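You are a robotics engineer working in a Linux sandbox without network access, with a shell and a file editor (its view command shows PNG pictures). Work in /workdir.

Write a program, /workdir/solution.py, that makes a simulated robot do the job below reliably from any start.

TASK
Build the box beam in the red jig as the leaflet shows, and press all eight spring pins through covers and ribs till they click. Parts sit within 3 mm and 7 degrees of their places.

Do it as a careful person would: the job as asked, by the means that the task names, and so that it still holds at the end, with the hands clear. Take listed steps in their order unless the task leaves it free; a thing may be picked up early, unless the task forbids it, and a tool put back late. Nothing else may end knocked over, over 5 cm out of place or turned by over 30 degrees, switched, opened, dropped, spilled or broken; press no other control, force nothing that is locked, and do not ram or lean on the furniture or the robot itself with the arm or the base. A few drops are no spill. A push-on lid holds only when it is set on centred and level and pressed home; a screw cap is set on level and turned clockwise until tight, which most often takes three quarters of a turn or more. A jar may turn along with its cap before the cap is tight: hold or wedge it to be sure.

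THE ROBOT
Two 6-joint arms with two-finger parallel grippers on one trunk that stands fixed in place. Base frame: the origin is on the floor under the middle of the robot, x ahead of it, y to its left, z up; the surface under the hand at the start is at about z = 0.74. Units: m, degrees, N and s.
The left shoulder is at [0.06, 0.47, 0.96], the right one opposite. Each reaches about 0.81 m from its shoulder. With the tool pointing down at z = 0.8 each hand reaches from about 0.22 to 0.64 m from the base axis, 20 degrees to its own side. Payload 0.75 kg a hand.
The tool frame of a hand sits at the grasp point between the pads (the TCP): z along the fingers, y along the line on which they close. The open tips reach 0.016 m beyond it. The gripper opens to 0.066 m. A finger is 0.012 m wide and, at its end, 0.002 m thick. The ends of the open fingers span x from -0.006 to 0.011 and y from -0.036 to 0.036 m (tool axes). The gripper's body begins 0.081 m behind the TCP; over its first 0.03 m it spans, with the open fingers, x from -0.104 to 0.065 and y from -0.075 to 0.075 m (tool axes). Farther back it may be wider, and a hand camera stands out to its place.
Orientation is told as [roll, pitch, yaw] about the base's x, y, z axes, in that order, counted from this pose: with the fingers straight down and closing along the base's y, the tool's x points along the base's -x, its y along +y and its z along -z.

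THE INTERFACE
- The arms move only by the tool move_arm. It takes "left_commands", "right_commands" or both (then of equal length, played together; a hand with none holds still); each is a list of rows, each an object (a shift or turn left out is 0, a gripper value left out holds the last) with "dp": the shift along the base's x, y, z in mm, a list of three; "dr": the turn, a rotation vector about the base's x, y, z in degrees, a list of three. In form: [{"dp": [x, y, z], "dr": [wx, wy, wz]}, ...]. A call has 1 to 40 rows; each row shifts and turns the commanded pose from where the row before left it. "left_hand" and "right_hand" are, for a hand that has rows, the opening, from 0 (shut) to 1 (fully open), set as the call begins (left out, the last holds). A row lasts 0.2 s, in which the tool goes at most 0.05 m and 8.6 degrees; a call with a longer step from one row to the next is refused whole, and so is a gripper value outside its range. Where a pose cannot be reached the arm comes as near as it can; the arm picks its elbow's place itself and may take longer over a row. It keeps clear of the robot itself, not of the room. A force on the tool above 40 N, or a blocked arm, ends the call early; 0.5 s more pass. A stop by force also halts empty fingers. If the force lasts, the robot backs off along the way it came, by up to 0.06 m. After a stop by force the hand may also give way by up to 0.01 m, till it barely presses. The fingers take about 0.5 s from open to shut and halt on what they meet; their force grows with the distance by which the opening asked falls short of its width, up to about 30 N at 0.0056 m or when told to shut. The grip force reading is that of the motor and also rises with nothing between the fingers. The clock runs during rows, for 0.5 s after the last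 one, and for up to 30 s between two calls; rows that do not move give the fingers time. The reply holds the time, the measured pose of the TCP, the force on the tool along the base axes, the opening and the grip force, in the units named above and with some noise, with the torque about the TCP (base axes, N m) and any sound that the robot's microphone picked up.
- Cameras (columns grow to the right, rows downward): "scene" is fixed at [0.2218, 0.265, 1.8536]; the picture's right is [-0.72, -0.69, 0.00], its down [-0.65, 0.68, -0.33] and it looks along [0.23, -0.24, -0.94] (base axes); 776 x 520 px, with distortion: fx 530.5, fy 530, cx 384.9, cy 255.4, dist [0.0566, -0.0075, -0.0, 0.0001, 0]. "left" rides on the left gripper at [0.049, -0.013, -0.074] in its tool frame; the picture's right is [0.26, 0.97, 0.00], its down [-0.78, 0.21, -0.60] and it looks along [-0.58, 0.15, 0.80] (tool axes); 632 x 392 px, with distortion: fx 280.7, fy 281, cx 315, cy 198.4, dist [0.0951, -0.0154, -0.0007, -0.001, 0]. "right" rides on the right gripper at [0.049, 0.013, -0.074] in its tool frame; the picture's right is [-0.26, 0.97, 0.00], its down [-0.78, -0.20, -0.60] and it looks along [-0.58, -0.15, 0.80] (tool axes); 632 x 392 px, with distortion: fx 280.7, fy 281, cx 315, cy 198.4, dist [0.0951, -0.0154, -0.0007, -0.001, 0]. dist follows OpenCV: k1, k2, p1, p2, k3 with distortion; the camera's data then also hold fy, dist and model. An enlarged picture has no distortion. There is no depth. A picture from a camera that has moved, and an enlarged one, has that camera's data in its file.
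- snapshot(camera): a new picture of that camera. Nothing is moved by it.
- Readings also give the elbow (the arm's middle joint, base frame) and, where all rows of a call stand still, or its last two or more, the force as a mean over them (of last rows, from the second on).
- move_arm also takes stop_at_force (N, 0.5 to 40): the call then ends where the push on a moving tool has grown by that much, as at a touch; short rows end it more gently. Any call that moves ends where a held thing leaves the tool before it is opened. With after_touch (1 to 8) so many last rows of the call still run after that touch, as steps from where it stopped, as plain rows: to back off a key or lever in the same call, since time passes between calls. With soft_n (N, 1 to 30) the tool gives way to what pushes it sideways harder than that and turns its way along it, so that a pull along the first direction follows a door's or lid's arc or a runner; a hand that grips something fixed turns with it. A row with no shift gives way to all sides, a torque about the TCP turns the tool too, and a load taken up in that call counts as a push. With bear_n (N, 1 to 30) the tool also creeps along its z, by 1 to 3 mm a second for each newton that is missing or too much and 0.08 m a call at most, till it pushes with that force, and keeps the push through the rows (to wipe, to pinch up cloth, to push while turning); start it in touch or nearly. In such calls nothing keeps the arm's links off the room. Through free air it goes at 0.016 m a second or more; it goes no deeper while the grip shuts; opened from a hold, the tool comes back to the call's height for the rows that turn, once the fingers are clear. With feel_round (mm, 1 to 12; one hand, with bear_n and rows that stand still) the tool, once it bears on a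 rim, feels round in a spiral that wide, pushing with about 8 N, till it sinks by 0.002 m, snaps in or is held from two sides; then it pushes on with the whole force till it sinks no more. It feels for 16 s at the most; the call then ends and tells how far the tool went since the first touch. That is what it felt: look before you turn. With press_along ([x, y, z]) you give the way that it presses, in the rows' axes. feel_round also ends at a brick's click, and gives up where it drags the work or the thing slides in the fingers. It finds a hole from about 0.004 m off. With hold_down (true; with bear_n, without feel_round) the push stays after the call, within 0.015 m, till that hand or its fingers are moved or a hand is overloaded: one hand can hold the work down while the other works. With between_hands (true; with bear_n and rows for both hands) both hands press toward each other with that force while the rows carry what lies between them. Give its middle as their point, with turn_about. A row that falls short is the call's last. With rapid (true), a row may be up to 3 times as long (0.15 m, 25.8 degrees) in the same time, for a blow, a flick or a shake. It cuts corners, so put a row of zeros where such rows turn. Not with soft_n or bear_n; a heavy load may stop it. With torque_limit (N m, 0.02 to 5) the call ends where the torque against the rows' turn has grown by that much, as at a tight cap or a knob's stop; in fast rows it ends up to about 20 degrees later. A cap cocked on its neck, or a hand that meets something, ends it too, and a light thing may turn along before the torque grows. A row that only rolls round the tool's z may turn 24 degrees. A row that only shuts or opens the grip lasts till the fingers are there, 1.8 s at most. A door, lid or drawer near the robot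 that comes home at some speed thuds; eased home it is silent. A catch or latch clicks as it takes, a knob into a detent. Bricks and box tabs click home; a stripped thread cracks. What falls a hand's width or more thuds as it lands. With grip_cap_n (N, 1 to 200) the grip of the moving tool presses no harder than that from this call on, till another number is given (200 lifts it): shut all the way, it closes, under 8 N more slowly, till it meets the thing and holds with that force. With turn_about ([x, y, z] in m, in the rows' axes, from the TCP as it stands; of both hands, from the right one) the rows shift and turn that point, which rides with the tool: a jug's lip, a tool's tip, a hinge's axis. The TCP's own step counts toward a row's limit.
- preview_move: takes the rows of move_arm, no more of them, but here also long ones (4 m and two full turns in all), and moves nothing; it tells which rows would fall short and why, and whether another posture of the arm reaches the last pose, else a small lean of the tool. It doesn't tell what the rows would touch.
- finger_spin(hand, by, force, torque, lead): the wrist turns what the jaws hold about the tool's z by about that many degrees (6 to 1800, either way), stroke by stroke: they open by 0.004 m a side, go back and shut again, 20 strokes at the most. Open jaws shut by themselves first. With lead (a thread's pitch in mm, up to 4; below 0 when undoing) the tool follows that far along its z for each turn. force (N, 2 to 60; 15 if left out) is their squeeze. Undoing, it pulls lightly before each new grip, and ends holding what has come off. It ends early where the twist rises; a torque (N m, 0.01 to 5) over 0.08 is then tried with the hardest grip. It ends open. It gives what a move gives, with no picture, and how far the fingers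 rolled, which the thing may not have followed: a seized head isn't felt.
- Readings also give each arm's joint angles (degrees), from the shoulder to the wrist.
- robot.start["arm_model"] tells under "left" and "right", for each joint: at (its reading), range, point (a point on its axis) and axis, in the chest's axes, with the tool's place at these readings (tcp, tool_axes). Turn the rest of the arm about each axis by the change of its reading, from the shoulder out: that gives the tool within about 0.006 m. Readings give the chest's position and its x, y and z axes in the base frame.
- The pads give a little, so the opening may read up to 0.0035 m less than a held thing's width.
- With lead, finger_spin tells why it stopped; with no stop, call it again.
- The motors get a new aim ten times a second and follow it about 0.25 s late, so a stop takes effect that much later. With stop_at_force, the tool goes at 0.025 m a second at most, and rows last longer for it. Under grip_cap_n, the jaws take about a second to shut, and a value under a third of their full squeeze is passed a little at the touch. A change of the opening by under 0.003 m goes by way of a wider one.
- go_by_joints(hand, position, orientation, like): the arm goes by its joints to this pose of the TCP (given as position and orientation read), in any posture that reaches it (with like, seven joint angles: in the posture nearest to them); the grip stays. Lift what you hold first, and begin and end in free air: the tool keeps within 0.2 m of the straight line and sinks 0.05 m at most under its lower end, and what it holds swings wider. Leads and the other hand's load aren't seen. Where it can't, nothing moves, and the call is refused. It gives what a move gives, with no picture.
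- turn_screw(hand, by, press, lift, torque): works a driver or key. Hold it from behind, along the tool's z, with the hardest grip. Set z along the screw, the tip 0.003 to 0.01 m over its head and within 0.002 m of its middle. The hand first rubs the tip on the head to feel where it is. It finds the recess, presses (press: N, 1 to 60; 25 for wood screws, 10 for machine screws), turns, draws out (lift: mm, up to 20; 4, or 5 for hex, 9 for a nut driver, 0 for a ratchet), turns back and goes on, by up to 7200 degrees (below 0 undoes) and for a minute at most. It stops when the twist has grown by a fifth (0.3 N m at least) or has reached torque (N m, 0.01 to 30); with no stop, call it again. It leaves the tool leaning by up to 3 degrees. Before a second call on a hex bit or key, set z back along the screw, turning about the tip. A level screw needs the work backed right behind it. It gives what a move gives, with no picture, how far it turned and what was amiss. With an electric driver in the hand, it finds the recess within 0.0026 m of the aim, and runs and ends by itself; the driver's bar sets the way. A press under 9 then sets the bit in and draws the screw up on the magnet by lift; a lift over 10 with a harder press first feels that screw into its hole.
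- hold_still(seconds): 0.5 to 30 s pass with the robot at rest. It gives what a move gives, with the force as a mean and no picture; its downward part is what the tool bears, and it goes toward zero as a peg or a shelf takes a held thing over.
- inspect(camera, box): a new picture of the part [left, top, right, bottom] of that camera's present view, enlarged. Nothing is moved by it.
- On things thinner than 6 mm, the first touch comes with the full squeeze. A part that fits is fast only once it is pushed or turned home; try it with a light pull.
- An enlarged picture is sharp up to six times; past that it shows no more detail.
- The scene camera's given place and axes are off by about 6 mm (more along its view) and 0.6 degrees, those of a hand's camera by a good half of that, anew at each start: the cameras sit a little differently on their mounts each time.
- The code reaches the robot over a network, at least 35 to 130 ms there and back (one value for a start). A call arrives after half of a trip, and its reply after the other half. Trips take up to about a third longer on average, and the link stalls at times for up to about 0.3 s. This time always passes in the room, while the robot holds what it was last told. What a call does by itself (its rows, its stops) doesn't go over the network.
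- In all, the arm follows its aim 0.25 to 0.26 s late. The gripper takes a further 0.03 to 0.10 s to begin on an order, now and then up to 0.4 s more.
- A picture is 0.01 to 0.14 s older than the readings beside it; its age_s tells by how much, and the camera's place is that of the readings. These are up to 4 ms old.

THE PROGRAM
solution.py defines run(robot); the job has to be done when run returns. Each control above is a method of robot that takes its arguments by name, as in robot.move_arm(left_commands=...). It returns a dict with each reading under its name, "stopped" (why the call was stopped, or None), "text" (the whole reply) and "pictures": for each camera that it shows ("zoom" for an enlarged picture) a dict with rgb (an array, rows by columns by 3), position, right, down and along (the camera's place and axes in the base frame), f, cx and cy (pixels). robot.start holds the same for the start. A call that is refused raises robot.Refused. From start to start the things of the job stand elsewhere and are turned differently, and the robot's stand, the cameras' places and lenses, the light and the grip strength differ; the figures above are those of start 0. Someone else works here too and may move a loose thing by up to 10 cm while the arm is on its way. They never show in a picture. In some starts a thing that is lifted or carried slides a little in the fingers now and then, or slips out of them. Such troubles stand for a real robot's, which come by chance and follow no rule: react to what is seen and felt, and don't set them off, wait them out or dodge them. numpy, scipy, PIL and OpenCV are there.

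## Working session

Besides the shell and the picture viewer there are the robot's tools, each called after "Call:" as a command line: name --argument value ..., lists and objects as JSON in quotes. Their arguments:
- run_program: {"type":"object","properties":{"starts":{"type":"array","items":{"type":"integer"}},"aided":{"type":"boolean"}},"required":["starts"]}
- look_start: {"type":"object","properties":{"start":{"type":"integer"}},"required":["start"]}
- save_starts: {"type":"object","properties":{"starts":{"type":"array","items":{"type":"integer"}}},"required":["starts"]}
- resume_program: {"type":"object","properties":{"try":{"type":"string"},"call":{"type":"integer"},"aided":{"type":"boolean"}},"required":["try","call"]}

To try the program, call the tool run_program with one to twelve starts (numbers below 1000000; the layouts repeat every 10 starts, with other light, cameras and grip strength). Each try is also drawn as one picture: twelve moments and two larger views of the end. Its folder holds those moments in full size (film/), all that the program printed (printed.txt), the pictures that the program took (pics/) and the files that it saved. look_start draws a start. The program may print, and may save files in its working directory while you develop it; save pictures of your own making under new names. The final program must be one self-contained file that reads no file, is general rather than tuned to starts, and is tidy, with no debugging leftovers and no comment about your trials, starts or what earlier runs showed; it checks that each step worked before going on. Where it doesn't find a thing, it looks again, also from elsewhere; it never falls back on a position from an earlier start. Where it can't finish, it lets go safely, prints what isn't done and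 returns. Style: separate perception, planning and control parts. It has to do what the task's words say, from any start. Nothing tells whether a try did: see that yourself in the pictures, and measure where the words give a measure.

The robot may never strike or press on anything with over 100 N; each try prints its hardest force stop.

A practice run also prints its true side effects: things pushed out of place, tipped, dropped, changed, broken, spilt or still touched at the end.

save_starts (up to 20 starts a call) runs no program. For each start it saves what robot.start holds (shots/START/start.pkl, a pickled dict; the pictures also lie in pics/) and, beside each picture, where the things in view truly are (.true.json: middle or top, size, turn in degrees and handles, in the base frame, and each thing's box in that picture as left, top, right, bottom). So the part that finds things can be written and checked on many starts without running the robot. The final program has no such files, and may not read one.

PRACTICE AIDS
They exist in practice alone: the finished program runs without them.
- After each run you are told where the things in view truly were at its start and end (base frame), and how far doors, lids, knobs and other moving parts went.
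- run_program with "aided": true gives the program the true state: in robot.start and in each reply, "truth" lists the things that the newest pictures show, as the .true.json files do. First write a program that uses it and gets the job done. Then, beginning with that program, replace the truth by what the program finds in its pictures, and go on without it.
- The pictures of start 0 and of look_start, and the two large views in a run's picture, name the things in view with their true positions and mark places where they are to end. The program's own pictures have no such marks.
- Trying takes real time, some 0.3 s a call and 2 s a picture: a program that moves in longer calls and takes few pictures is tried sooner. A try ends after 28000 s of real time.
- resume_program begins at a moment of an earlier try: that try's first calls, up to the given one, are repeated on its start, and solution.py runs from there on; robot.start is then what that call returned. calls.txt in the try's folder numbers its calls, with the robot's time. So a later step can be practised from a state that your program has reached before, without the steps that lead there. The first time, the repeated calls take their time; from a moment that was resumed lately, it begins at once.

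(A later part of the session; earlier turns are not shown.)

```bash
cd /workdir; cut -c1-330 runs/003_start0/printed.txt | head -110; ls runs/003_start0/pics | head -20
```

```text
/workdir/runs/003_start0 ['.link', 'solution.py', 'printed.txt', 'pics'] 2
1 {'dp': [0, 0, 0]} -> 0.8 [0.3229, -0.1415, 1.0627] [-0.7, 0.6, 0.2] [51.3, 12.9, 0.0, 72.6, 0.0, 95.4, 51.0] [-0.3, -0.1, -1.1] [] None 0.51
time: 0.8
left_position: [0.278, 0.0776, 1.076]
left_orientation: [0.6, 0.6, -0.3]
left_ft_force: [-2.7, 3.3, -3.2]
left_mean force: [-1.37, 2.65, -2.43]
left_moment: [-0.12, -0.17, 0.0]
left_grip_width: 0.0659
left_grasp_force: 0.1
left_joint angles: [60.8, 19.6, 0.0, 60.3, 0.3, 101.0, 60.6]
left_elbow: [0.1349, 0.3363, 1.223]
right_position: [0.3229, -0.1415, 1.0627]
right_orientation: [-0.7, 0.6, 0.2]
right_ft_force: [-0.3, -0.1, -1.1]
right_mean force: [-0.36, -0.1, -0.32]
right_moment: [0.18, -0.05, -0.01]
right_grip_width: 0.0659
right_grasp_force: 0.0
right_joint angles: [51.3, 12.9, 0.0, 72.6, 0.0, 95.4, 51.0]
right_elbow: [0.14, -0.3715, 1.2384]
right joints allow a turn about the tool's z of: [120.0, -220.0]
chest position: [-0.0, -0.0001, 0.9602]
chest axes: [[1.0, 0.0, 0.0], [0.0, 1.0, 0.0], [0.0, 0.0, 1.0]]
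dict_keys(['stopped', 'text', 'time', 'left_position', 'left_orientation', 'left_ft_force', 'left_mean force', 'left_moment', 'left_grip_width', 'left_grasp_force', 'left_joint angles', 'left_elbow', 'right_position', 'right_orientation', 'right_ft_force', 'right_mean force', 'right_moment', 'right_grip_width', 'right_grasp_forc
5 {'dp': [25, 0, -30]} -> 2.3 [0.4431, -0.145, 0.9124] [-1.0, 1.1, 0.1] [40.3, 33.4, 0.0, 69.2, 0.0, 78.9, 40.2] [-9.1, -8.1, -1.0] [] None 0.94
2 {'dp': [0, 0, 0]} -> 3.2 [0.4436, -0.1444, 0.9122] [-0.9, 1.0, 0.1] [40.3, 33.5, 0.0, 69.0, 0.0, 78.9, 40.2] [-9.5, -9.0, 0.1] [] None 0.51
2 {'dp': [0, 0, 0]} -> 4.2 [0.4438, -0.1443, 0.9123] [-0.9, 1.0, 0.1] [40.3, 33.5, 0.0, 69.0, 0.0, 78.8, 40.2] [-9.4, -6.4, -1.0] [] None 0.47
1 {'dp': [1.0, 0, 0]} -> 4.9 [0.4439, -0.1442, 0.9123] [-0.9, 1.0, 0.2] [40.3, 33.5, 0.0, 69.0, 0.0, 78.8, 40.0] [-8.2, -7.4, -0.1] [] None 0.43
1 {'dp': [1.0, 0, 0]} -> 5.7 [0.4448, -0.143, 0.9126] [-0.8, 0.8, 0.3] [40.3, 33.7, 0.0, 68.6, 0.0, 78.8, 40.0] [-10.9, -9.2, -0.8] [] None 0.42
1 {'dp': [1.0, 0, 0]} -> 6.5 [0.4466, -0.143, 0.9122] [-0.7, 0.8, 0.3] [40.3, 33.9, 0.0, 68.3, 0.0, 78.8, 39.9] [-11.5, -8.9, -2.4] [] None 1.41
1 {'dp': [1.0, 0, 0]} -> 7.2 [0.4476, -0.143, 0.9125] [-0.7, 0.7, 0.3] [40.2, 34.1, 0.0, 68.0, 0.0, 78.9, 39.9] [-12.2, -9.7, -1.8] [] None 0.41
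1 {'dp': [1.0, 0, 0]} -> 8.0 [0.4492, -0.1428, 0.9118] [-0.7, 0.8, 0.3] [40.1, 34.4, 0.0, 67.6, 0.0, 79.0, 39.8] [-12.2, -9.6, -2.9] [] None 0.39
1 {'dp': [1.0, 0, 0]} -> 8.7 [0.4505, -0.1427, 0.9117] [-0.7, 0.8, 0.2] [40.0, 34.6, 0.0, 67.2, 0.0, 79.2, 39.7] [-11.9, -9.2, -1.2] [] None 0.42
1 {'dp': [-1.0, 0, 0]} -> 9.5 [0.4507, -0.1427, 0.9117] [-0.7, 0.8, 0.2] [40.0, 34.6, 0.0, 67.2, 0.0, 79.2, 39.7] [-3.3, -2.5, 1.2] [] None 0.41
1 {'dp': [-1.0, 0, 0]} -> 10.2 [0.4507, -0.1428, 0.9117] [-0.7, 0.8, 0.2] [40.0, 34.6, 0.0, 67.2, 0.0, 79.2, 39.7] [2.1, 2.3, 0.8] [] None 0.39
1 {'dp': [-1.0, 0, 0]} -> 11.0 [0.4506, -0.1428, 0.9116] [-0.7, 0.8, 0.2] [40.0, 34.6, 0.0, 67.2, 0.0, 79.2, 39.7] [1.6, 1.9, 1.3] [] None 0.39
1 {'dp': [-1.0, 0, 0]} -> 11.7 [0.4497, -0.1436, 0.9105] [-0.9, 1.0, 0.2] [40.0, 34.6, 0.0, 67.5, 0.0, 79.2, 39.7] [7.8, 6.8, 1.2] [] None 1.13
1 {'dp': [-1.0, 0, 0]} -> 12.4 [0.4488, -0.1432, 0.9098] [-0.9, 1.0, 0.2] [40.1, 34.6, 0.0, 67.6, 0.0, 79.2, 39.8] [6.9, 6.5, 2.9] [] None 0.4
1 {'dp': [-1.0, 0, 0]} -> 13.2 [0.4476, -0.1437, 0.9077] [-1.1, 1.2, 0.2] [40.1, 34.6, 0.0, 68.0, 0.0, 79.0, 39.9] [9.2, 8.0, 2.0] [] None 0.41
1 {'dp': [0, 1.0, 0]} -> 13.9 [0.4474, -0.1435, 0.9077] [-1.1, 1.2, 0.2] [40.2, 34.6, 0.0, 68.0, 0.0, 79.0, 39.9] [7.0, 4.5, 0.8] [] None 0.49
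1 {'dp': [0, 1.0, 0]} -> 14.7 [0.4466, -0.1426, 0.9079] [-1.1, 1.2, 0.2] [40.3, 34.6, 0.0, 68.0, 0.0, 79.0, 40.0] [-1.4, -1.2, -2.6] [] None 0.41
1 {'dp': [0, 1.0, 0]} -> 15.4 [0.4459, -0.1418, 0.9078] [-1.1, 1.2, 0.2] [40.4, 34.6, 0.0, 68.0, 0.0, 79.0, 40.1] [-0.2, -1.4, -1.7] [] None 0.39
1 {'dp': [0, 1.0, 0]} -> 16.2 [0.4459, -0.1417, 0.9079] [-1.1, 1.2, 0.2] [40.4, 34.6, 0.0, 68.0, 0.0, 79.0, 40.2] [-7.4, -6.2, -1.9] [] None 0.44
1 {'dp': [0, 1.0, 0]} -> 16.9 [0.445, -0.1406, 0.9084] [-1.0, 1.1, 0.2] [40.6, 34.6, 0.0, 67.9, 0.0, 79.0, 40.3] [-7.4, -6.6, -2.7] [] None 1.11
1 {'dp': [0, 1.0, 0]} -> 17.6 [0.4456, -0.1387, 0.9107] [-0.8, 0.9, 0.2] [40.7, 34.6, 0.0, 67.4, 0.0, 79.2, 40.4] [-9.8, -7.8, -2.5] [] None 0.43
1 {'dp': [0, -1.0, 0]} -> 18.4 [0.4456, -0.1386, 0.9107] [-0.8, 0.9, 0.2] [40.7, 34.6, 0.0, 67.4, 0.0, 79.2, 40.4] [-1.1, -0.2, 0.7] [] None 0.4
1 {'dp': [0, -1.0, 0]} -> 19.1 [0.4456, -0.1386, 0.9107] [-0.8, 0.9, 0.2] [40.7, 34.6, 0.0, 67.4, 0.0, 79.2, 40.4] [-0.3, -0.3, 1.6] [] None 0.42
1 {'dp': [0, -1.0, 0]} -> 19.9 [0.4456, -0.1386, 0.9105] [-0.8, 0.9, 0.3] [40.7, 34.6, 0.0, 67.4, 0.0, 79.2, 40.4] [6.4, 5.9, 3.5] [] None 0.42
1 {'dp': [0, -1.0, 0]} -> 20.6 [0.4456, -0.1387, 0.9104] [-0.8, 0.9, 0.3] [40.7, 34.6, 0.0, 67.5, 0.0, 79.2, 40.4] [5.4, 5.6, 2.6] [] None 0.42
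1 {'dp': [0, -1.0, 0]} -> 21.4 [0.4453, -0.1401, 0.9092] [-1.0, 1.1, 0.3] [40.6, 34.6, 0.0, 67.7, 0.0, 79.1, 40.2] [7.5, 7.6, 1.7] [] None 0.49
1 {'dp': [0, -1.0, 0]} -> 22.1 [0.4453, -0.1419, 0.9071] [-1.1, 1.2, 0.3] [40.5, 34.6, 0.0, 68.2, 0.0, 78.9, 40.1] [9.3, 8.4, 0.9] [] None 1.18
1 {'dp': [0, 0, 1.0]} -> 22.9 [0.4452, -0.1419, 0.9071] [-1.1, 1.2, 0.3] [40.5, 34.6, 0.0, 68.2, 0.0, 78.8, 40.1] [3.4, 2.8, -2.6] [] None 0.43
1 {'dp': [0, 0, 1.0]} -> 23.6 [0.4453, -0.142, 0.9072] [-1.1, 1.2, 0.3] [40.5, 34.6, 0.0, 68.2, 0.0, 78.9, 40.1] [1.6, 2.1, -2.1] [] None 0.43
1 {'dp': [0, 0, 1.0]} -> 24.3 [0.4449, -0.1423, 0.9074] [-1.2, 1.3, 0.3] [40.5, 34.6, 0.0, 68.2, 0.0, 79.0, 40.1] [0.7, 0.2, -3.2] [] None 0.42
1 {'dp': [0, 0, 1.0]} -> 25.1 [0.4444, -0.1429, 0.9075] [-1.4, 1.5, 0.3] [40.4, 34.6, 0.0, 68.2, -0.1, 79.3, 40.1] [-3.7, -2.7, -4.0] [] None 0.44
1 {'dp': [0, 0, 1.0]} -> 25.8 [0.4443, -0.143, 0.9077] [-1.4, 1.5, 0.3] [40.4, 34.6, 0.0, 68.2, -0.1, 79.4, 40.1] [-0.1, 0.6, -3.2] [] None 0.48
1 {'dp': [0, 0, 1.0]} -> 26.6 [0.4444, -0.143, 0.9079] [-1.4, 1.5, 0.3] [40.4, 34.5, 0.0, 68.1, -0.1, 79.4, 40.1] [-0.1, 0.6, -5.1] [] None 0.41
1 {'dp': [0, 0, -1.0]} -> 27.3 [0.4444, -0.1429, 0.9081] [-1.4, 1.5, 0.3] [40.4, 34.5, 0.0, 68.1, -0.1, 79.4, 40.1] [0.4, 0.6, -3.6] [] None 1.1
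1 {'dp': [0, 0, -1.0]} -> 28.1 [0.4444, -0.1429, 0.9082] [-1.3, 1.5, 0.3] [40.4, 34.5, 0.0, 68.1, -0.1, 79.4, 40.1] [3.6, 3.2, -2.3] [] None 0.49
1 {'dp': [0, 0, -1.0]} -> 28.8 [0.4445, -0.1429, 0.9084] [-1.3, 1.4, 0.3] [40.4, 34.5, 0.0, 68.1, -0.1, 79.4, 40.1] [4.6, 3.7, -1.6] [] None 0.42
1 {'dp': [0, 0, -1.0]} -> 29.5 [0.4447, -0.1427, 0.9084] [-1.3, 1.4, 0.3] [40.4, 34.5, 0.0, 68.1, -0.1, 79.3, 40.1] [5.4, 4.2, 0.2] [] None 0.43
1 {'dp': [0, 0, -1.0]} -> 30.3 [0.4449, -0.1424, 0.9086] [-1.2, 1.3, 0.3] [40.4, 34.5, 0.0, 68.1, -0.1, 79.2, 40.1] [4.5, 4.8, 0.3] [] None 0.41
1 {'dp': [0, 0, -1.0]} -> 31.0 [0.4451, -0.1422, 0.9086] [-1.1, 1.2, 0.3] [40.4, 34.5, 0.0, 68.1, -0.1, 79.1, 40.1] [2.3, 3.1, 0.3] [] None 0.41
0.987457275390625 taken dict_keys(['stopped', 'text', 'taken', 'truth', 'pictures'])
0.7322843074798584 3.17 times; it has an f, cx and cy of its own dict_keys(['stopped', 'text', '3.17 times; it has an f, cx and cy of its own', 'truth', 'pictures']) (389, 632, 3)
{'position': array([ 0.3984, -0.1279,  0.9833]), 'right': array([ 0.2512,  0.9677, -0.022 ]), 'down': array([ 0.7889, -0.1914,  0.5838]), 'along': array([ 0.5608, -0.1641, -0.8116]), 'f': 890.9, 'cx': 361.6, 'cy': 308.2, 'age_s': 0.133}
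0.9180526733398438 time: 32.7
left_position: [0.2783, 0.0777, 1.0761]
left_orientation: [0.7, 0.7, -0.2]
left_ft_force: [0.1, 0.2, -0.6]
left_mean force: [-0.53, 0.51, -0.23]
left_moment: [-0.01, -0.02, 0.03]
left_grip_width: 0.0659
left_grasp_force: 0.1
left_joint angles: [60.8, 19.6, 0.0, 60.1, 0.3, 101.2, 60.6]
left_elbow: [0.1357, 0.3338, 1.2226]
right_position: [0.4452, -0.1422, 0.9087]
right_orientation: [-1.1, 1.2, 0.3]
right_ft_force: [3.7, 2.4, 0.0]
right_mean force: [2.7, 2.44, 0.55]
right_moment: [-0.18, 0.22, -0.02]
right_grip_width: 0.0659
right_grasp_force: 0.0
right_joint angles: [40.4, 34.5, 0.0, 68.1, -0.1, 79.1, 40.1]
right_elbow: [0.2249, -0.3276, 1.1722]
chest position: [-0.0, -0.0001, 0.9602]
chest axes: [[1.0, 0.0, 0.0], [0.0, 1.0, 0.0], [0.0, 0.0, 1.0]]
0.8840992450714111 right hand would fall short: row 1 (row 1: the arm is stretched; short by 0.504 m and 0.0 degrees; no clear posture reaches the last pose from here) dict_keys(['stopped', 'text', 'right hand would fall short', 'truth', 'pictures'])
[{'name': 'notched channel', 'centre': [0.418, 0.064, 0.763], 'size': [0.27, 0.054, 0.046], 'yaw': -90.0, 'tilt': 0, 'foot_top_z': [0.74, 0.786]}, {'name': 'flanged rib', 'centre': [0.489, 0.151, 0.759], 'size': [0.018, 0.06, 0.038], 'yaw': -4.0, 'tilt': 0, 'foot_top_z': [0.74, 0.778]}, {'name': 'flanged rib', 'centre': [0.442, 
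000_left.json
000_left.png
000_right.json
000_right.png
000_scene.json
000_scene.png
046_right.json
046_right.png
047_zoom.json
047_zoom.png
```

```bash
mkdir -p /workdir/dev; cd /workdir; cat > dev/base0.py <<'E'
import pickle, time, os, numpy as np, cv2
from scipy.spatial.transform import Rotation as Ro
DOWN=np.diag([-1.,1,-1])
def rpy(o): return Ro.from_euler('xyz',o,degrees=True).as_matrix()@DOWN
def rv(v): return Ro.from_rotvec(v,degrees=True).as_matrix()
LOG=[]
class A:
    def __init__(s,robot,side):
        s.robot=robot; s.side=side; s.r=robot.start
        s.p=np.array(s.r[side+'_position']); s.R=rpy(s.r[side+'_orientation'])
    def go(s,p=None,R=None,grip=None,step=30,turn=7,still=0,**k):
        p=s.p if p is None else np.array(p,float); R=s.R if R is None else R
        d=(p-s.p)*1000; w=Ro.from_matrix(R@s.R.T).as_rotvec(degrees=True)
        n=int(max(1,np.ceil(np.linalg.norm(d)/step),np.ceil(np.linalg.norm(w)/turn)))
        rows=[{'dp':list(d/n),'dr':list(w/n)}]*n+[{'dp':[0,0,0]}]*still
        if grip is not None: k[s.side+'_hand']=grip
        for i in range(0,len(rows),40):
            s.r=s.robot.move_arm(**{s.side+'_commands':rows[i:i+40]},**k)
        s.p=p; s.R=R
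        r=s.r; h=s.side
        LOG.append(('move',h,p.copy(),R.copy(),{a:b for a,b in r.items() if a not in('pictures','text')}))
        print(h,np.round(p,4),'->',r[h+'_position'],r[h+'_orientation'],r[h+'_joint angles'],r[h+'_ft_force'],r[h+'_grip_width'],r['stopped'])
        return r
    def pic(s,box=None,cam=None,tag=''):
        cam=cam or s.side
        r=s.robot.snapshot(camera=cam) if box is None else s.robot.inspect(camera=cam,box=[int(b) for b in box])
        p=list(r['pictures'].values())[0]
        LOG.append(('pic',cam,tag,p,r.get('truth')))
        return p
    def zoom_at(s,p0,X,z,cam=None,tag=''):
        d=np.array(X)-p0['position']; c=np.array([p0['right']@d,p0['down']@d,p0['along']@d])
        u,v=p0['cx']+p0['f']*c[0]/c[2],p0['cy']+p0['f']*c[1]/c[2]
        H,W=p0['rgb'].shape[:2]; w,h=W/z/2,H/z/2
        u=np.clip(u,w,W-w); v=np.clip(v,h,H-h)
        return s.pic([u-w,v-h,u+w,v+h],cam,tag)
def save(): pickle.dump(LOG,open('log.pkl','wb'))
E
cat dev/base0.py > solution.py; cat >> solution.py <<'E'
def run(robot):
    L=A(robot,'left'); R=A(robot,'right')
    def look(a,X,yaw,h=0.06,tilt=0,z=2.5,tag='',back=0.0):
        Rm=rv([0,0,yaw])@rv([0,tilt,0])@DOWN
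        a.go(np.array(X)-Rm[:,2]*h+back*Rm[:,0],Rm,still=1)
        p=a.pic(tag=tag); a.zoom_at(p,X,z,tag=tag)
    R.go([0.4,-0.3,0.92],DOWN)
    look(R,[0.478,-0.28,0.746],0,0.05,z=3,tag='pin',back=0.03)
    look(R,[0.478,-0.28,0.746],60,0.04,z=3,tag='pin',back=0.03)
    R.go([0.45,-0.2,0.85])
    look(R,[0.468,-0.162,0.748],0,0.07,z=1.7,tag='cover',back=0.04)
    look(R,[0.468,-0.162,0.748],80,0.07,z=1.7,tag='cover',back=0.03)
    R.go([0.35,-0.35,1.0],DOWN)
    L.go([0.42,0.25,0.9],DOWN)
    for yaw in (-121+180,-31,-121+180-45):
        look(L,[0.442,0.263,0.759],yaw,0.07,z=2.5,tag='rib',back=0.03)
    L.go([0.36,0.3,0.87])
    for yaw in (74,-16,29):
        look(L,[0.336,0.299,0.759],yaw,0.07,z=2.5,tag='rib',back=0.03)
    L.go([0.55,0.35,0.9],DOWN)
    for yaw in (0,45,90):
        look(L,[0.595,0.35,0.779],yaw,0.08,z=2,tag='baffle',back=0.04)
    L.go([0.45,0.2,0.9],DOWN)
    for yaw in (0,-45,-90):
        look(L,[0.418,0.17,0.775],yaw,0.07,z=2.5,tag='chan',back=0.03)
    look(L,[0.418,0.064,0.775],0,0.07,z=2.5,tag='chan',back=0.03)
    look(L,[0.418,0.064,0.775],0,0.15,z=1.3,tag='chan',back=0.08)
    for yaw in (0,-45):
        look(L,[0.55,0.17,0.755],yaw,0.09,z=2.5,tag='jig',back=0.03)
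    L.go([0.35,0.35,1.0],DOWN)
    s=L.pic(cam='scene')
    for X in ([0.55,0.17,0.755],[0.55,-0.08,0.755],[0.418,0.17,0.775],[0.418,-0.04,0.775]): L.zoom_at(s,X,6,cam='scene')
    L.zoom_at(s,[0.5,0.05,0.755],2.6,cam='scene')
    save()
E
```

```text
(no output)
```

Call:
run_program --starts '[0]'

```text
start 0: the program ran to its end; ended at 67 s after 74 calls; force stops 0; side effects: none; picture: runs/004_start0/film.png
truly, at the start (base frame, m): notched channel middle [0.418, 0.064, 0.763], turned -90.0 degrees; flanged rib middle [0.489, 0.151, 0.759], turned -4.0 degrees; flanged rib middle [0.442, 0.263, 0.759], turned -121.0 degrees; flanged rib middle [0.501, 0.557, 0.759], turned -164.0 degrees; flanged rib middle [0.336, 0.299, 0.759], turned 74.0 degrees; baffle plate middle [0.595, 0.43, 0.779], turned -90.0 degrees; baffle plate middle [0.595, 0.39, 0.779], turned -90.0 degrees; baffle plate middle [0.595, 0.35, 0.779], turned -90.0 degrees; hat cover middle [0.352, -0.183, 0.748], turned -13.0 degrees; hat cover middle [0.468, -0.162, 0.748], turned -97.0 degrees; spring pin middle [0.413, -0.269, 0.746], turned -16.0 degrees; spring pin middle [0.327, 0.208, 0.746], turned 57.0 degrees; spring pin middle [0.601, -0.31, 0.746], turned 121.0 degrees; spring pin middle [0.369, -0.1, 0.746], turned -81.0 degrees; spring pin middle [0.478, -0.28, 0.746], turned -67.0 degrees; spring pin middle [0.474, 0.043, 0.746], turned 170.0 degrees
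truly, at the end (base frame, m): notched channel middle [0.418, 0.064, 0.763], turned -90.0 degrees; flanged rib middle [0.489, 0.151, 0.759], turned -4.0 degrees; flanged rib middle [0.442, 0.263, 0.759], turned -121.0 degrees; flanged rib middle [0.501, 0.557, 0.759], turned -164.0 degrees; flanged rib middle [0.336, 0.299, 0.759], turned 74.0 degrees; baffle plate middle [0.595, 0.43, 0.779], turned -90.0 degrees; baffle plate middle [0.595, 0.39, 0.779], turned -90.0 degrees; baffle plate middle [0.595, 0.35, 0.779], turned -90.0 degrees; hat cover middle [0.352, -0.183, 0.748], turned -13.0 degrees; hat cover middle [0.468, -0.162, 0.748], turned -97.0 degrees; spring pin middle [0.413, -0.269, 0.746], turned -16.0 degrees; spring pin middle [0.327, 0.208, 0.746], turned 57.0 degrees; spring pin middle [0.601, -0.31, 0.746], turned 121.0 degrees; spring pin middle [0.369, -0.1, 0.746], turned -81.0 degrees; spring pin middle [0.478, -0.28, 0.746], turned -67.0 degrees; spring pin middle [0.474, 0.043, 0.746], turned 170.0 degrees
 0.5, 14.1] [30.8, 22.7, 0.0, 105.3, 0.6, 52.3, 44.5] [-2.3, 1.3, 0.9] 0.0659 None
left [0.36 0.3  0.87] -> [0.3589, 0.3007, 0.8699] [-0.3, 0.3, 14.1] [29.3, 8.3, 0.0, 118.2, 0.6, 53.5, 43.0] [6.5, -4.6, -4.1] 0.0659 None
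left [0.3277 0.2702 0.829 ] -> [0.3267, 0.2737, 0.8348] [-0.5, -0.8, 73.9] [36.9, 10.9, 0.0, 123.2, -1.2, 45.7, 111.6] [-2.5, 2.2, 2.0] 0.0659 None
left [0.3072 0.3073 0.829 ] -> [0.3044, 0.3106, 0.8301] [-0.6, 0.6, -16.0] [32.6, 6.1, 0.0, 131.6, 1.1, 42.7, 15.7] [6.2, -4.5, -4.9] 0.0659 None
left [0.3098 0.2845 0.829 ] -> [0.3063, 0.2901, 0.8335] [-0.3, -0.2, 29.1] [36.2, 7.2, 0.0, 129.2, 0.0, 43.3, 65.3] [-5.5, 4.4, 2.3] 0.0659 None
left [0.55 0.35 0.9 ] -> [0.5448, 0.3531, 0.8999] [-0.6, 0.1, 0.7] [13.3, 32.2, 0.0, 73.7, 0.7, 74.1, 13.8] [-11.0, 2.6, -0.5] 0.0659 None
left [0.555 0.35  0.859] -> [0.5524, 0.3505, 0.8634] [-0.8, 0.1, 0.0] [13.3, 36.1, 0.0, 74.2, 0.8, 69.6, 13.0] [0.6, -0.3, 4.4] 0.0659 None
left [0.5667 0.3217 0.859 ] -> [0.5629, 0.3269, 0.8594] [0.0, 0.1, 45.5] [15.9, 39.8, 0.0, 68.3, 0.1, 71.9, 61.2] [-13.0, 4.3, 0.8] 0.0659 None
left [0.595 0.31  0.859] -> [0.5909, 0.3147, 0.8588] [0.2, -0.9, 90.3] [16.6, 47.4, 0.0, 54.4, -0.8, 78.7, 107.0] [-15.8, 5.1, 0.6] 0.0659 None
left [0.45 0.2  0.9 ] -> [0.448, 0.2042, 0.8921] [0.0, 1.0, 0.5] [34.2, 27.8, 0.0, 82.8, 0.6, 70.2, 34.4] [10.0, -8.6, -2.0] 0.0659 None
left [0.388 0.17  0.845] -> [0.3849, 0.1742, 0.8419] [0.0, 0.8, 0.0] [42.1, 26.6, 0.0, 95.6, 0.7, 58.4, 41.7] [8.0, -7.1, -3.6] 0.0659 None
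left [0.3968 0.1912 0.845 ] -> [0.3922, 0.1955, 0.8401] [-0.9, 1.4, -44.5] [39.2, 26.0, 0.0, 97.1, 0.9, 58.4, -5.8] [5.6, -4.4, -4.4] 0.0659 None
left [0.418 0.2   0.845] -> [0.4125, 0.2028, 0.8482] [-1.8, 0.2, -89.6] [36.7, 27.0, 0.0, 93.5, 1.0, 61.0, -53.4] [-5.5, 4.4, 1.2] 0.0659 None
left [0.388 0.064 0.845] -> [0.3838, 0.0691, 0.8455] [-0.6, 0.1, 0.2] [50.9, 39.0, 0.0, 72.6, 0.6, 68.0, 50.8] [-9.0, 10.0, 0.2] 0.0659 None
left [0.338 0.064 0.925] -> [0.3365, 0.0684, 0.9168] [0.5, 0.8, 0.4] [55.3, 29.7, 0.0, 74.8, 0.4, 76.4, 55.6] [3.7, -6.3, -3.9] 0.0659 None
left [0.52  0.17  0.845] -> [0.5163, 0.1741, 0.8458] [-0.4, 0.4, 0.6] [32.8, 45.5, 0.0, 60.3, 0.5, 74.3, 33.2] [-13.9, 8.5, -0.2] 0.0659 None
left [0.5288 0.1912 0.845 ] -> [0.5262, 0.1933, 0.8452] [-1.3, 0.3, -44.5] [30.3, 45.6, 0.0, 60.4, 1.2, 74.7, -14.6] [3.8, -2.4, 2.0] 0.0659 None
left [0.35 0.35 1.  ] -> [0.3506, 0.35, 1.0016] [-0.6, 0.3, -0.1] [22.0, -7.2, 0.0, 109.5, 0.7, 77.8, 21.7] [7.7, -3.5, 0.7] 0.0659 None
```

```bash
cd /workdir; cat > dev/mont.py <<'E'
import sys,cv2,numpy as np,os
def montage(ims,cols,out='/tmp/m.png',size=None,labels=None):
    size=size or (ims[0].shape[1],ims[0].shape[0])
    ims=[cv2.resize(i,size,interpolation=cv2.INTER_AREA) if (i.shape[1],i.shape[0])!=size else i.copy() for i in ims]
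    if labels:
        for i,l in zip(ims,labels): cv2.putText(i,str(l),(4,14),0,0.45,(0,255,255),1,cv2.LINE_AA)
    while len(ims)%cols: ims.append(np.zeros_like(ims[0]))
    cv2.imwrite(out,np.vstack([np.hstack(ims[i:i+cols]) for i in range(0,len(ims),cols)]))
if __name__=='__main__':
    cols=int(sys.argv[1]); out=sys.argv[2]; fs=sys.argv[3:]
    montage([cv2.imread(f) for f in fs],cols,out,labels=[os.path.basename(f) for f in fs])
E
cd runs/004_start0/pics; ls *.png | tr '\n' ' '; M="python3 /workdir/dev/mont.py"; F=($(ls *.png | tail -n +4)); $M 2 /tmp/m1.png ${F[@]:0:8}; $M 2 /tmp/m2.png ${F[9]} ${F[11]} ${F[13]} ${F[15]} ${F[17]} ${F[19]};  $M 2 /tmp/m3.png ${F[21]} ${F[23]} ${F[25]} ${F[27]} ${F[29]} ${F[31]}; $M 2 /tmp/m4.png ${F[33]} ${F[35]} ${F[37]} ${F[39]}; $M 2 /tmp/m5.png ${F[@]:41:4}
```

```text
000_left.png 000_right.png 000_scene.png 003_right.png 004_zoom.png 007_right.png 008_zoom.png 011_right.png 012_zoom.png 015_right.png 016_zoom.png 021_left.png 022_zoom.png 025_left.png 026_zoom.png 028_left.png 029_zoom.png 033_left.png 034_zoom.png 036_left.png 037_zoom.png 040_left.png 041_zoom.png 044_left.png 045_zoom.png 048_left.png 049_zoom.png 051_left.png 052_zoom.png 056_left.png 057_zoom.png 059_left.png 060_zoom.png 063_left.png 064_zoom.png 066_left.png 067_zoom.png 070_left.png 071_zoom.png 073_left.png 074_zoom.png 076_left.png 077_zoom.png 080_scene.png 081_zoom.png 082_zoom.png 083_zoom.png 084_zoom.png 085_zoom.png 
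```

View /tmp/m1.png

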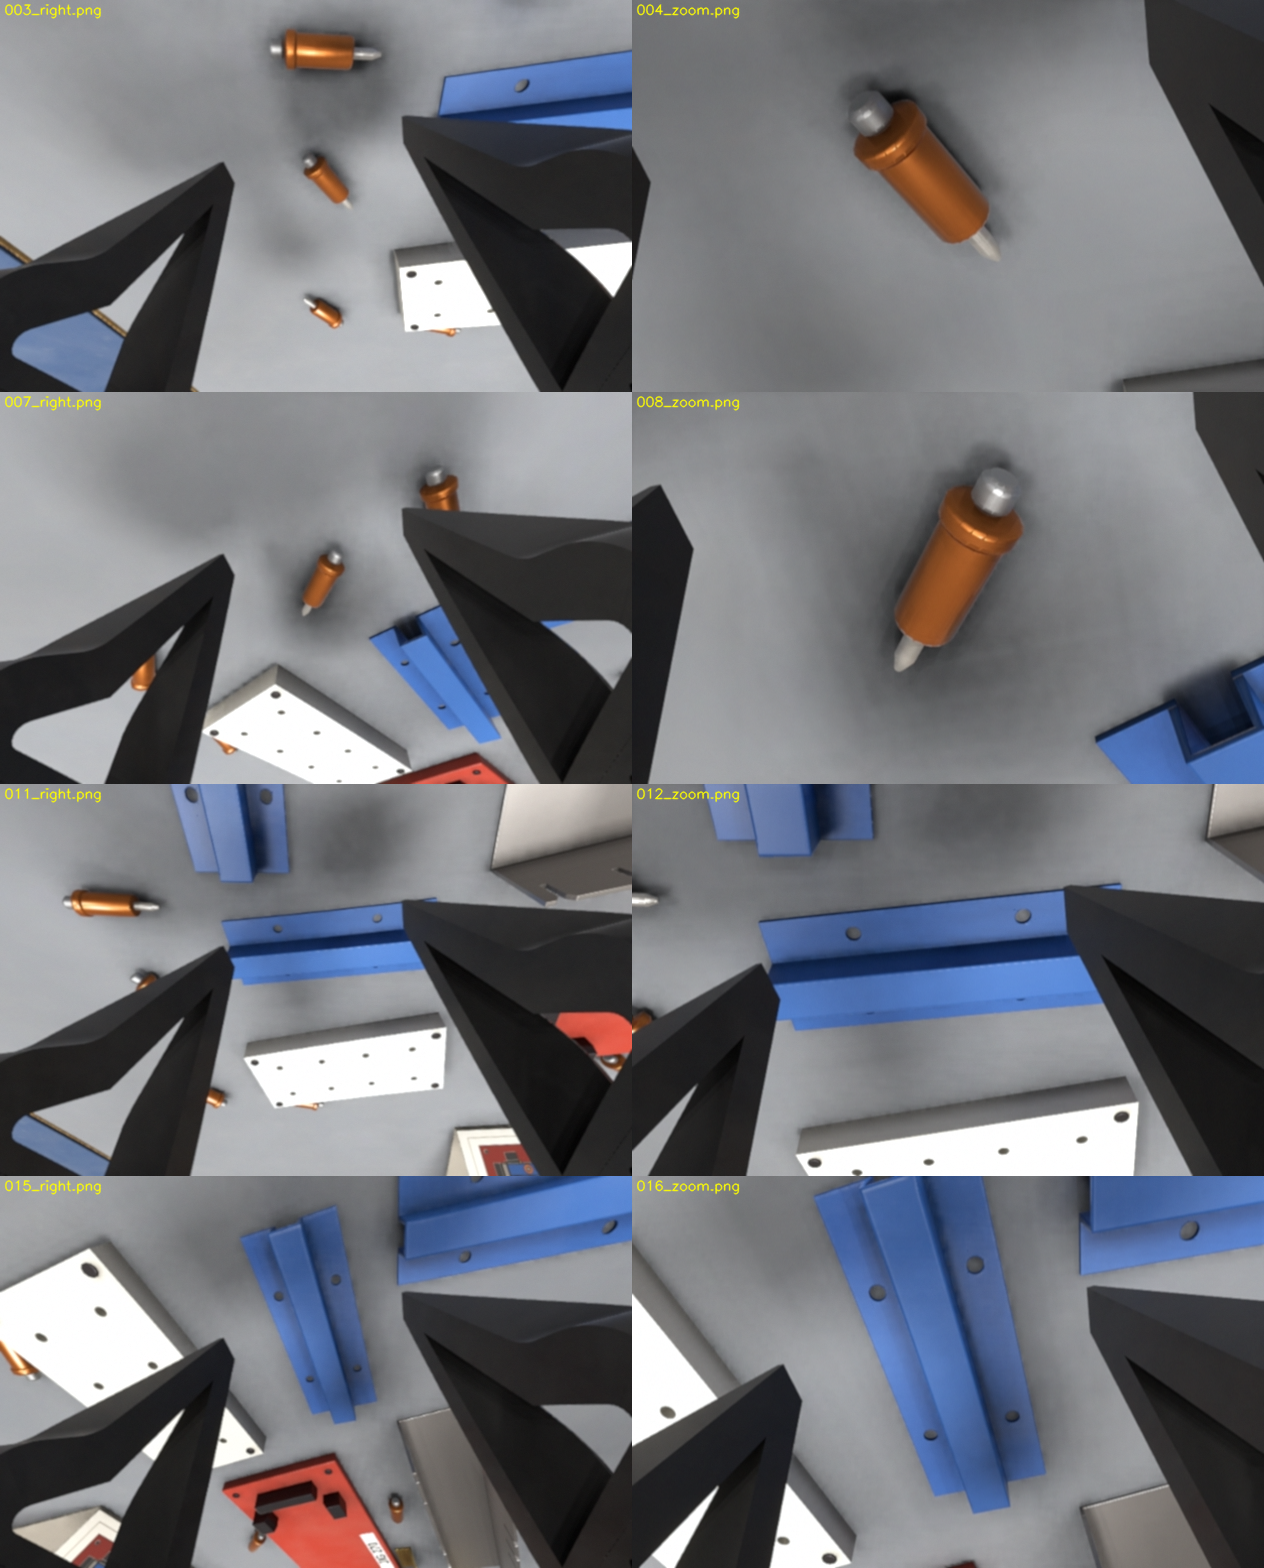

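View /tmp/m2.png

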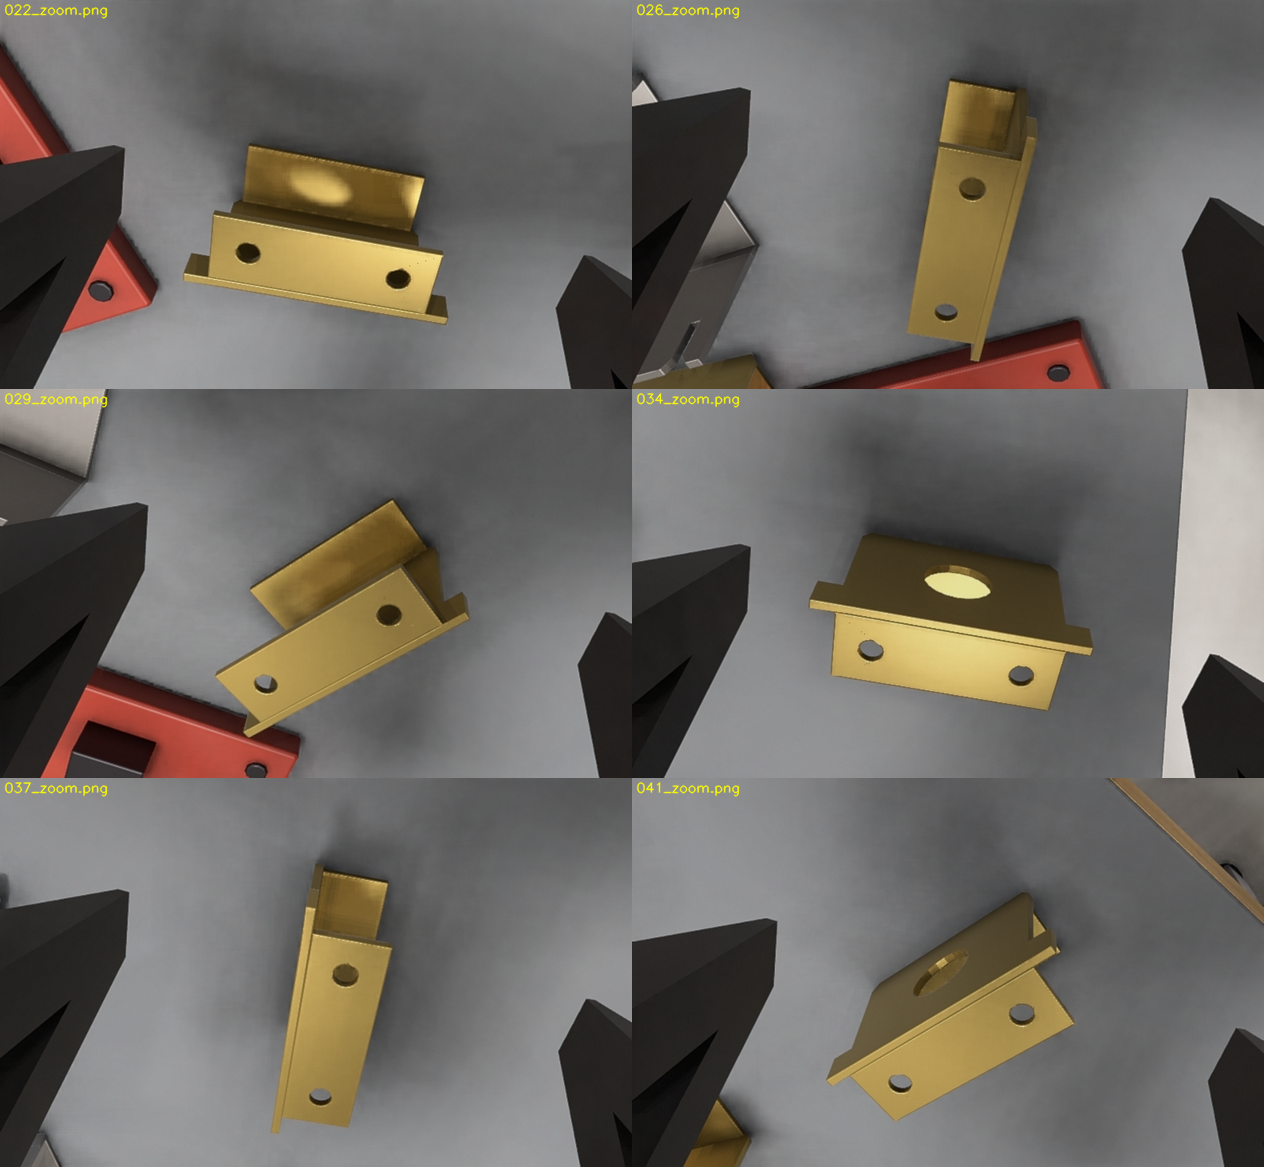

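View /tmp/m3.png

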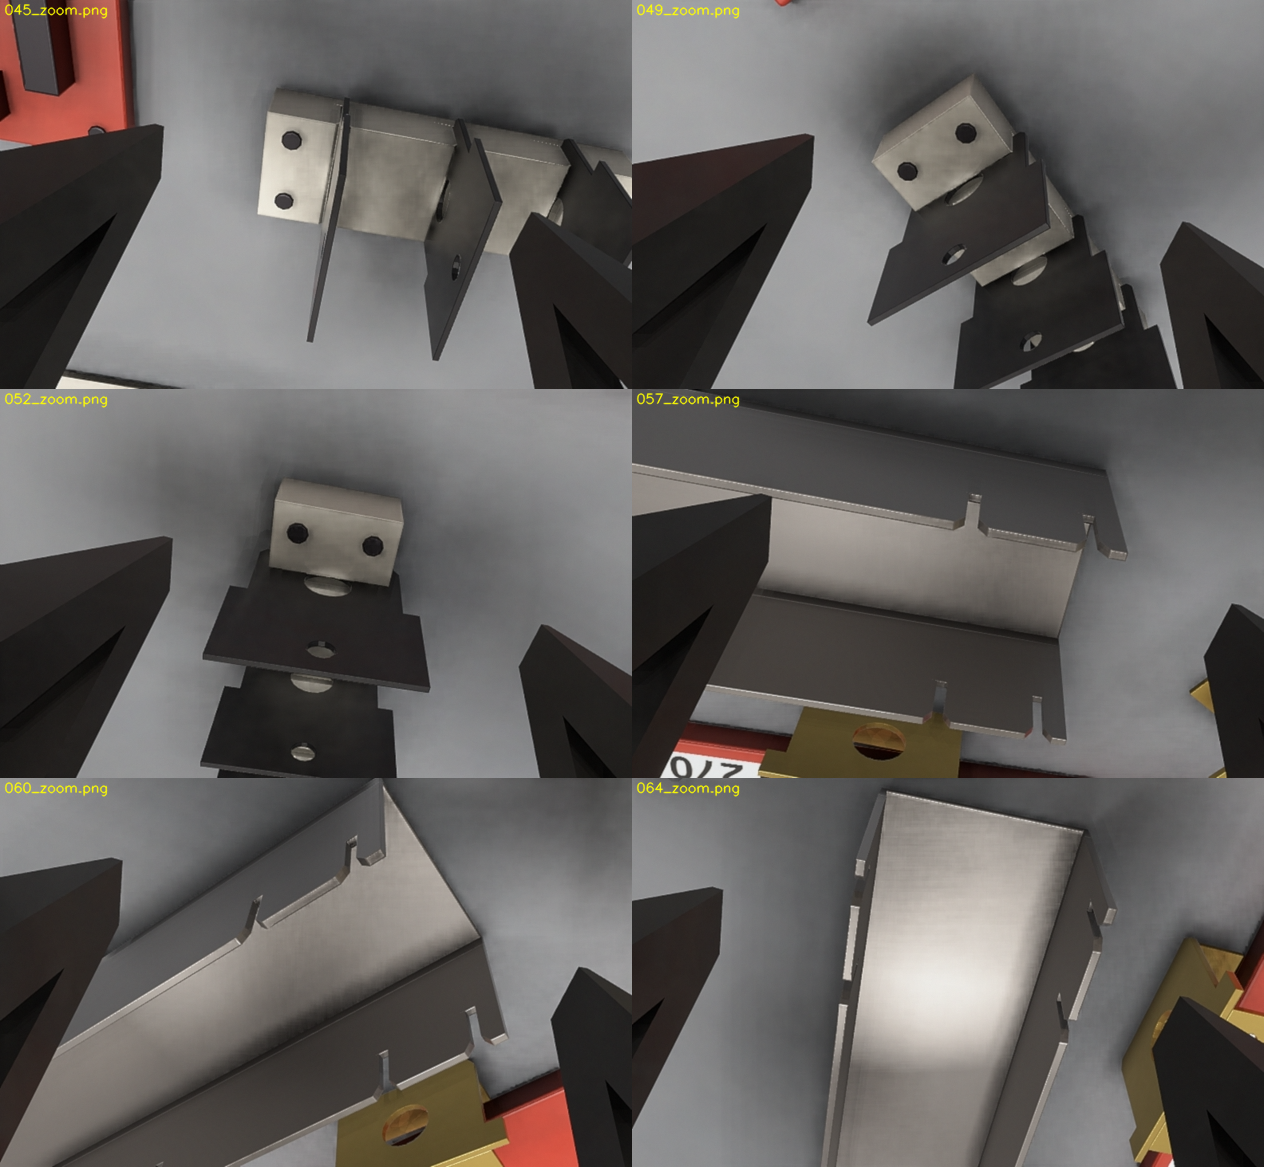

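View /tmp/m4.png

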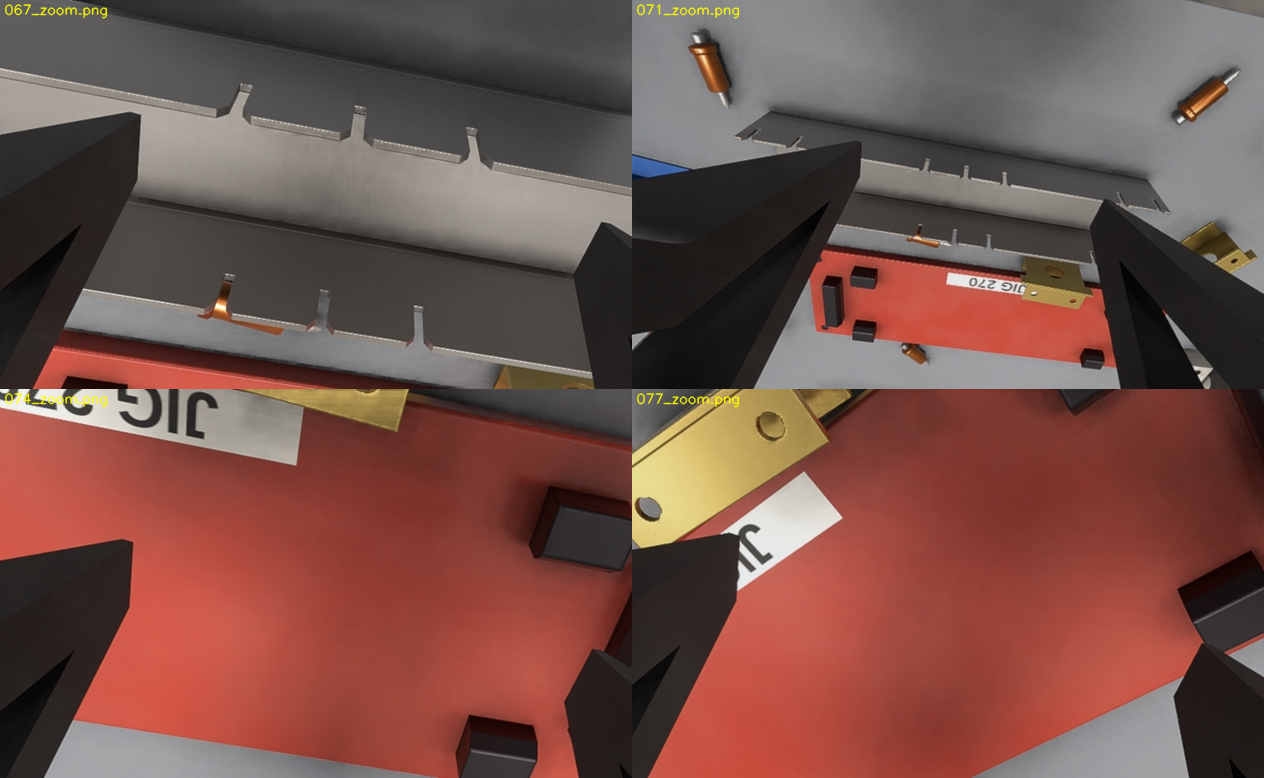

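```bash
cd /workdir; cat dev/base0.py > solution.py; cat >> solution.py <<'E'
def run(robot):
    L=A(robot,'left'); R=A(robot,'right')
    L.go([0.30,0.50,1.0],rv([0,0,0])@DOWN)
    R.go([0.30,-0.50,1.0],rv([0,0,0])@DOWN)
    s=L.pic(cam='scene',tag='scene')
    L.pic(tag='park'); R.pic(tag='park')
    for X in ([0.48,0.3,0.755],[0.48,0.0,0.755],[0.48,-0.3,0.755]): L.zoom_at(s,X,2.0*700/s['f']*0.85,cam='scene',tag='tile')
    L.zoom_at(s,[0.8,0.05,0.86],2.6,cam='scene',tag='leaflet')
    for a,sg in ((L,1),(R,-1)):
        a.go([0.32,sg*0.25,1.0],rv([0,0,-sg*20])@rv([0,15,0])@DOWN)
        a.pic(tag='survey')
        a.go([0.30,sg*0.50,1.0],DOWN)
    save()
    import sys
    print('\n'*3000)
E
```

```text
(no output)
```

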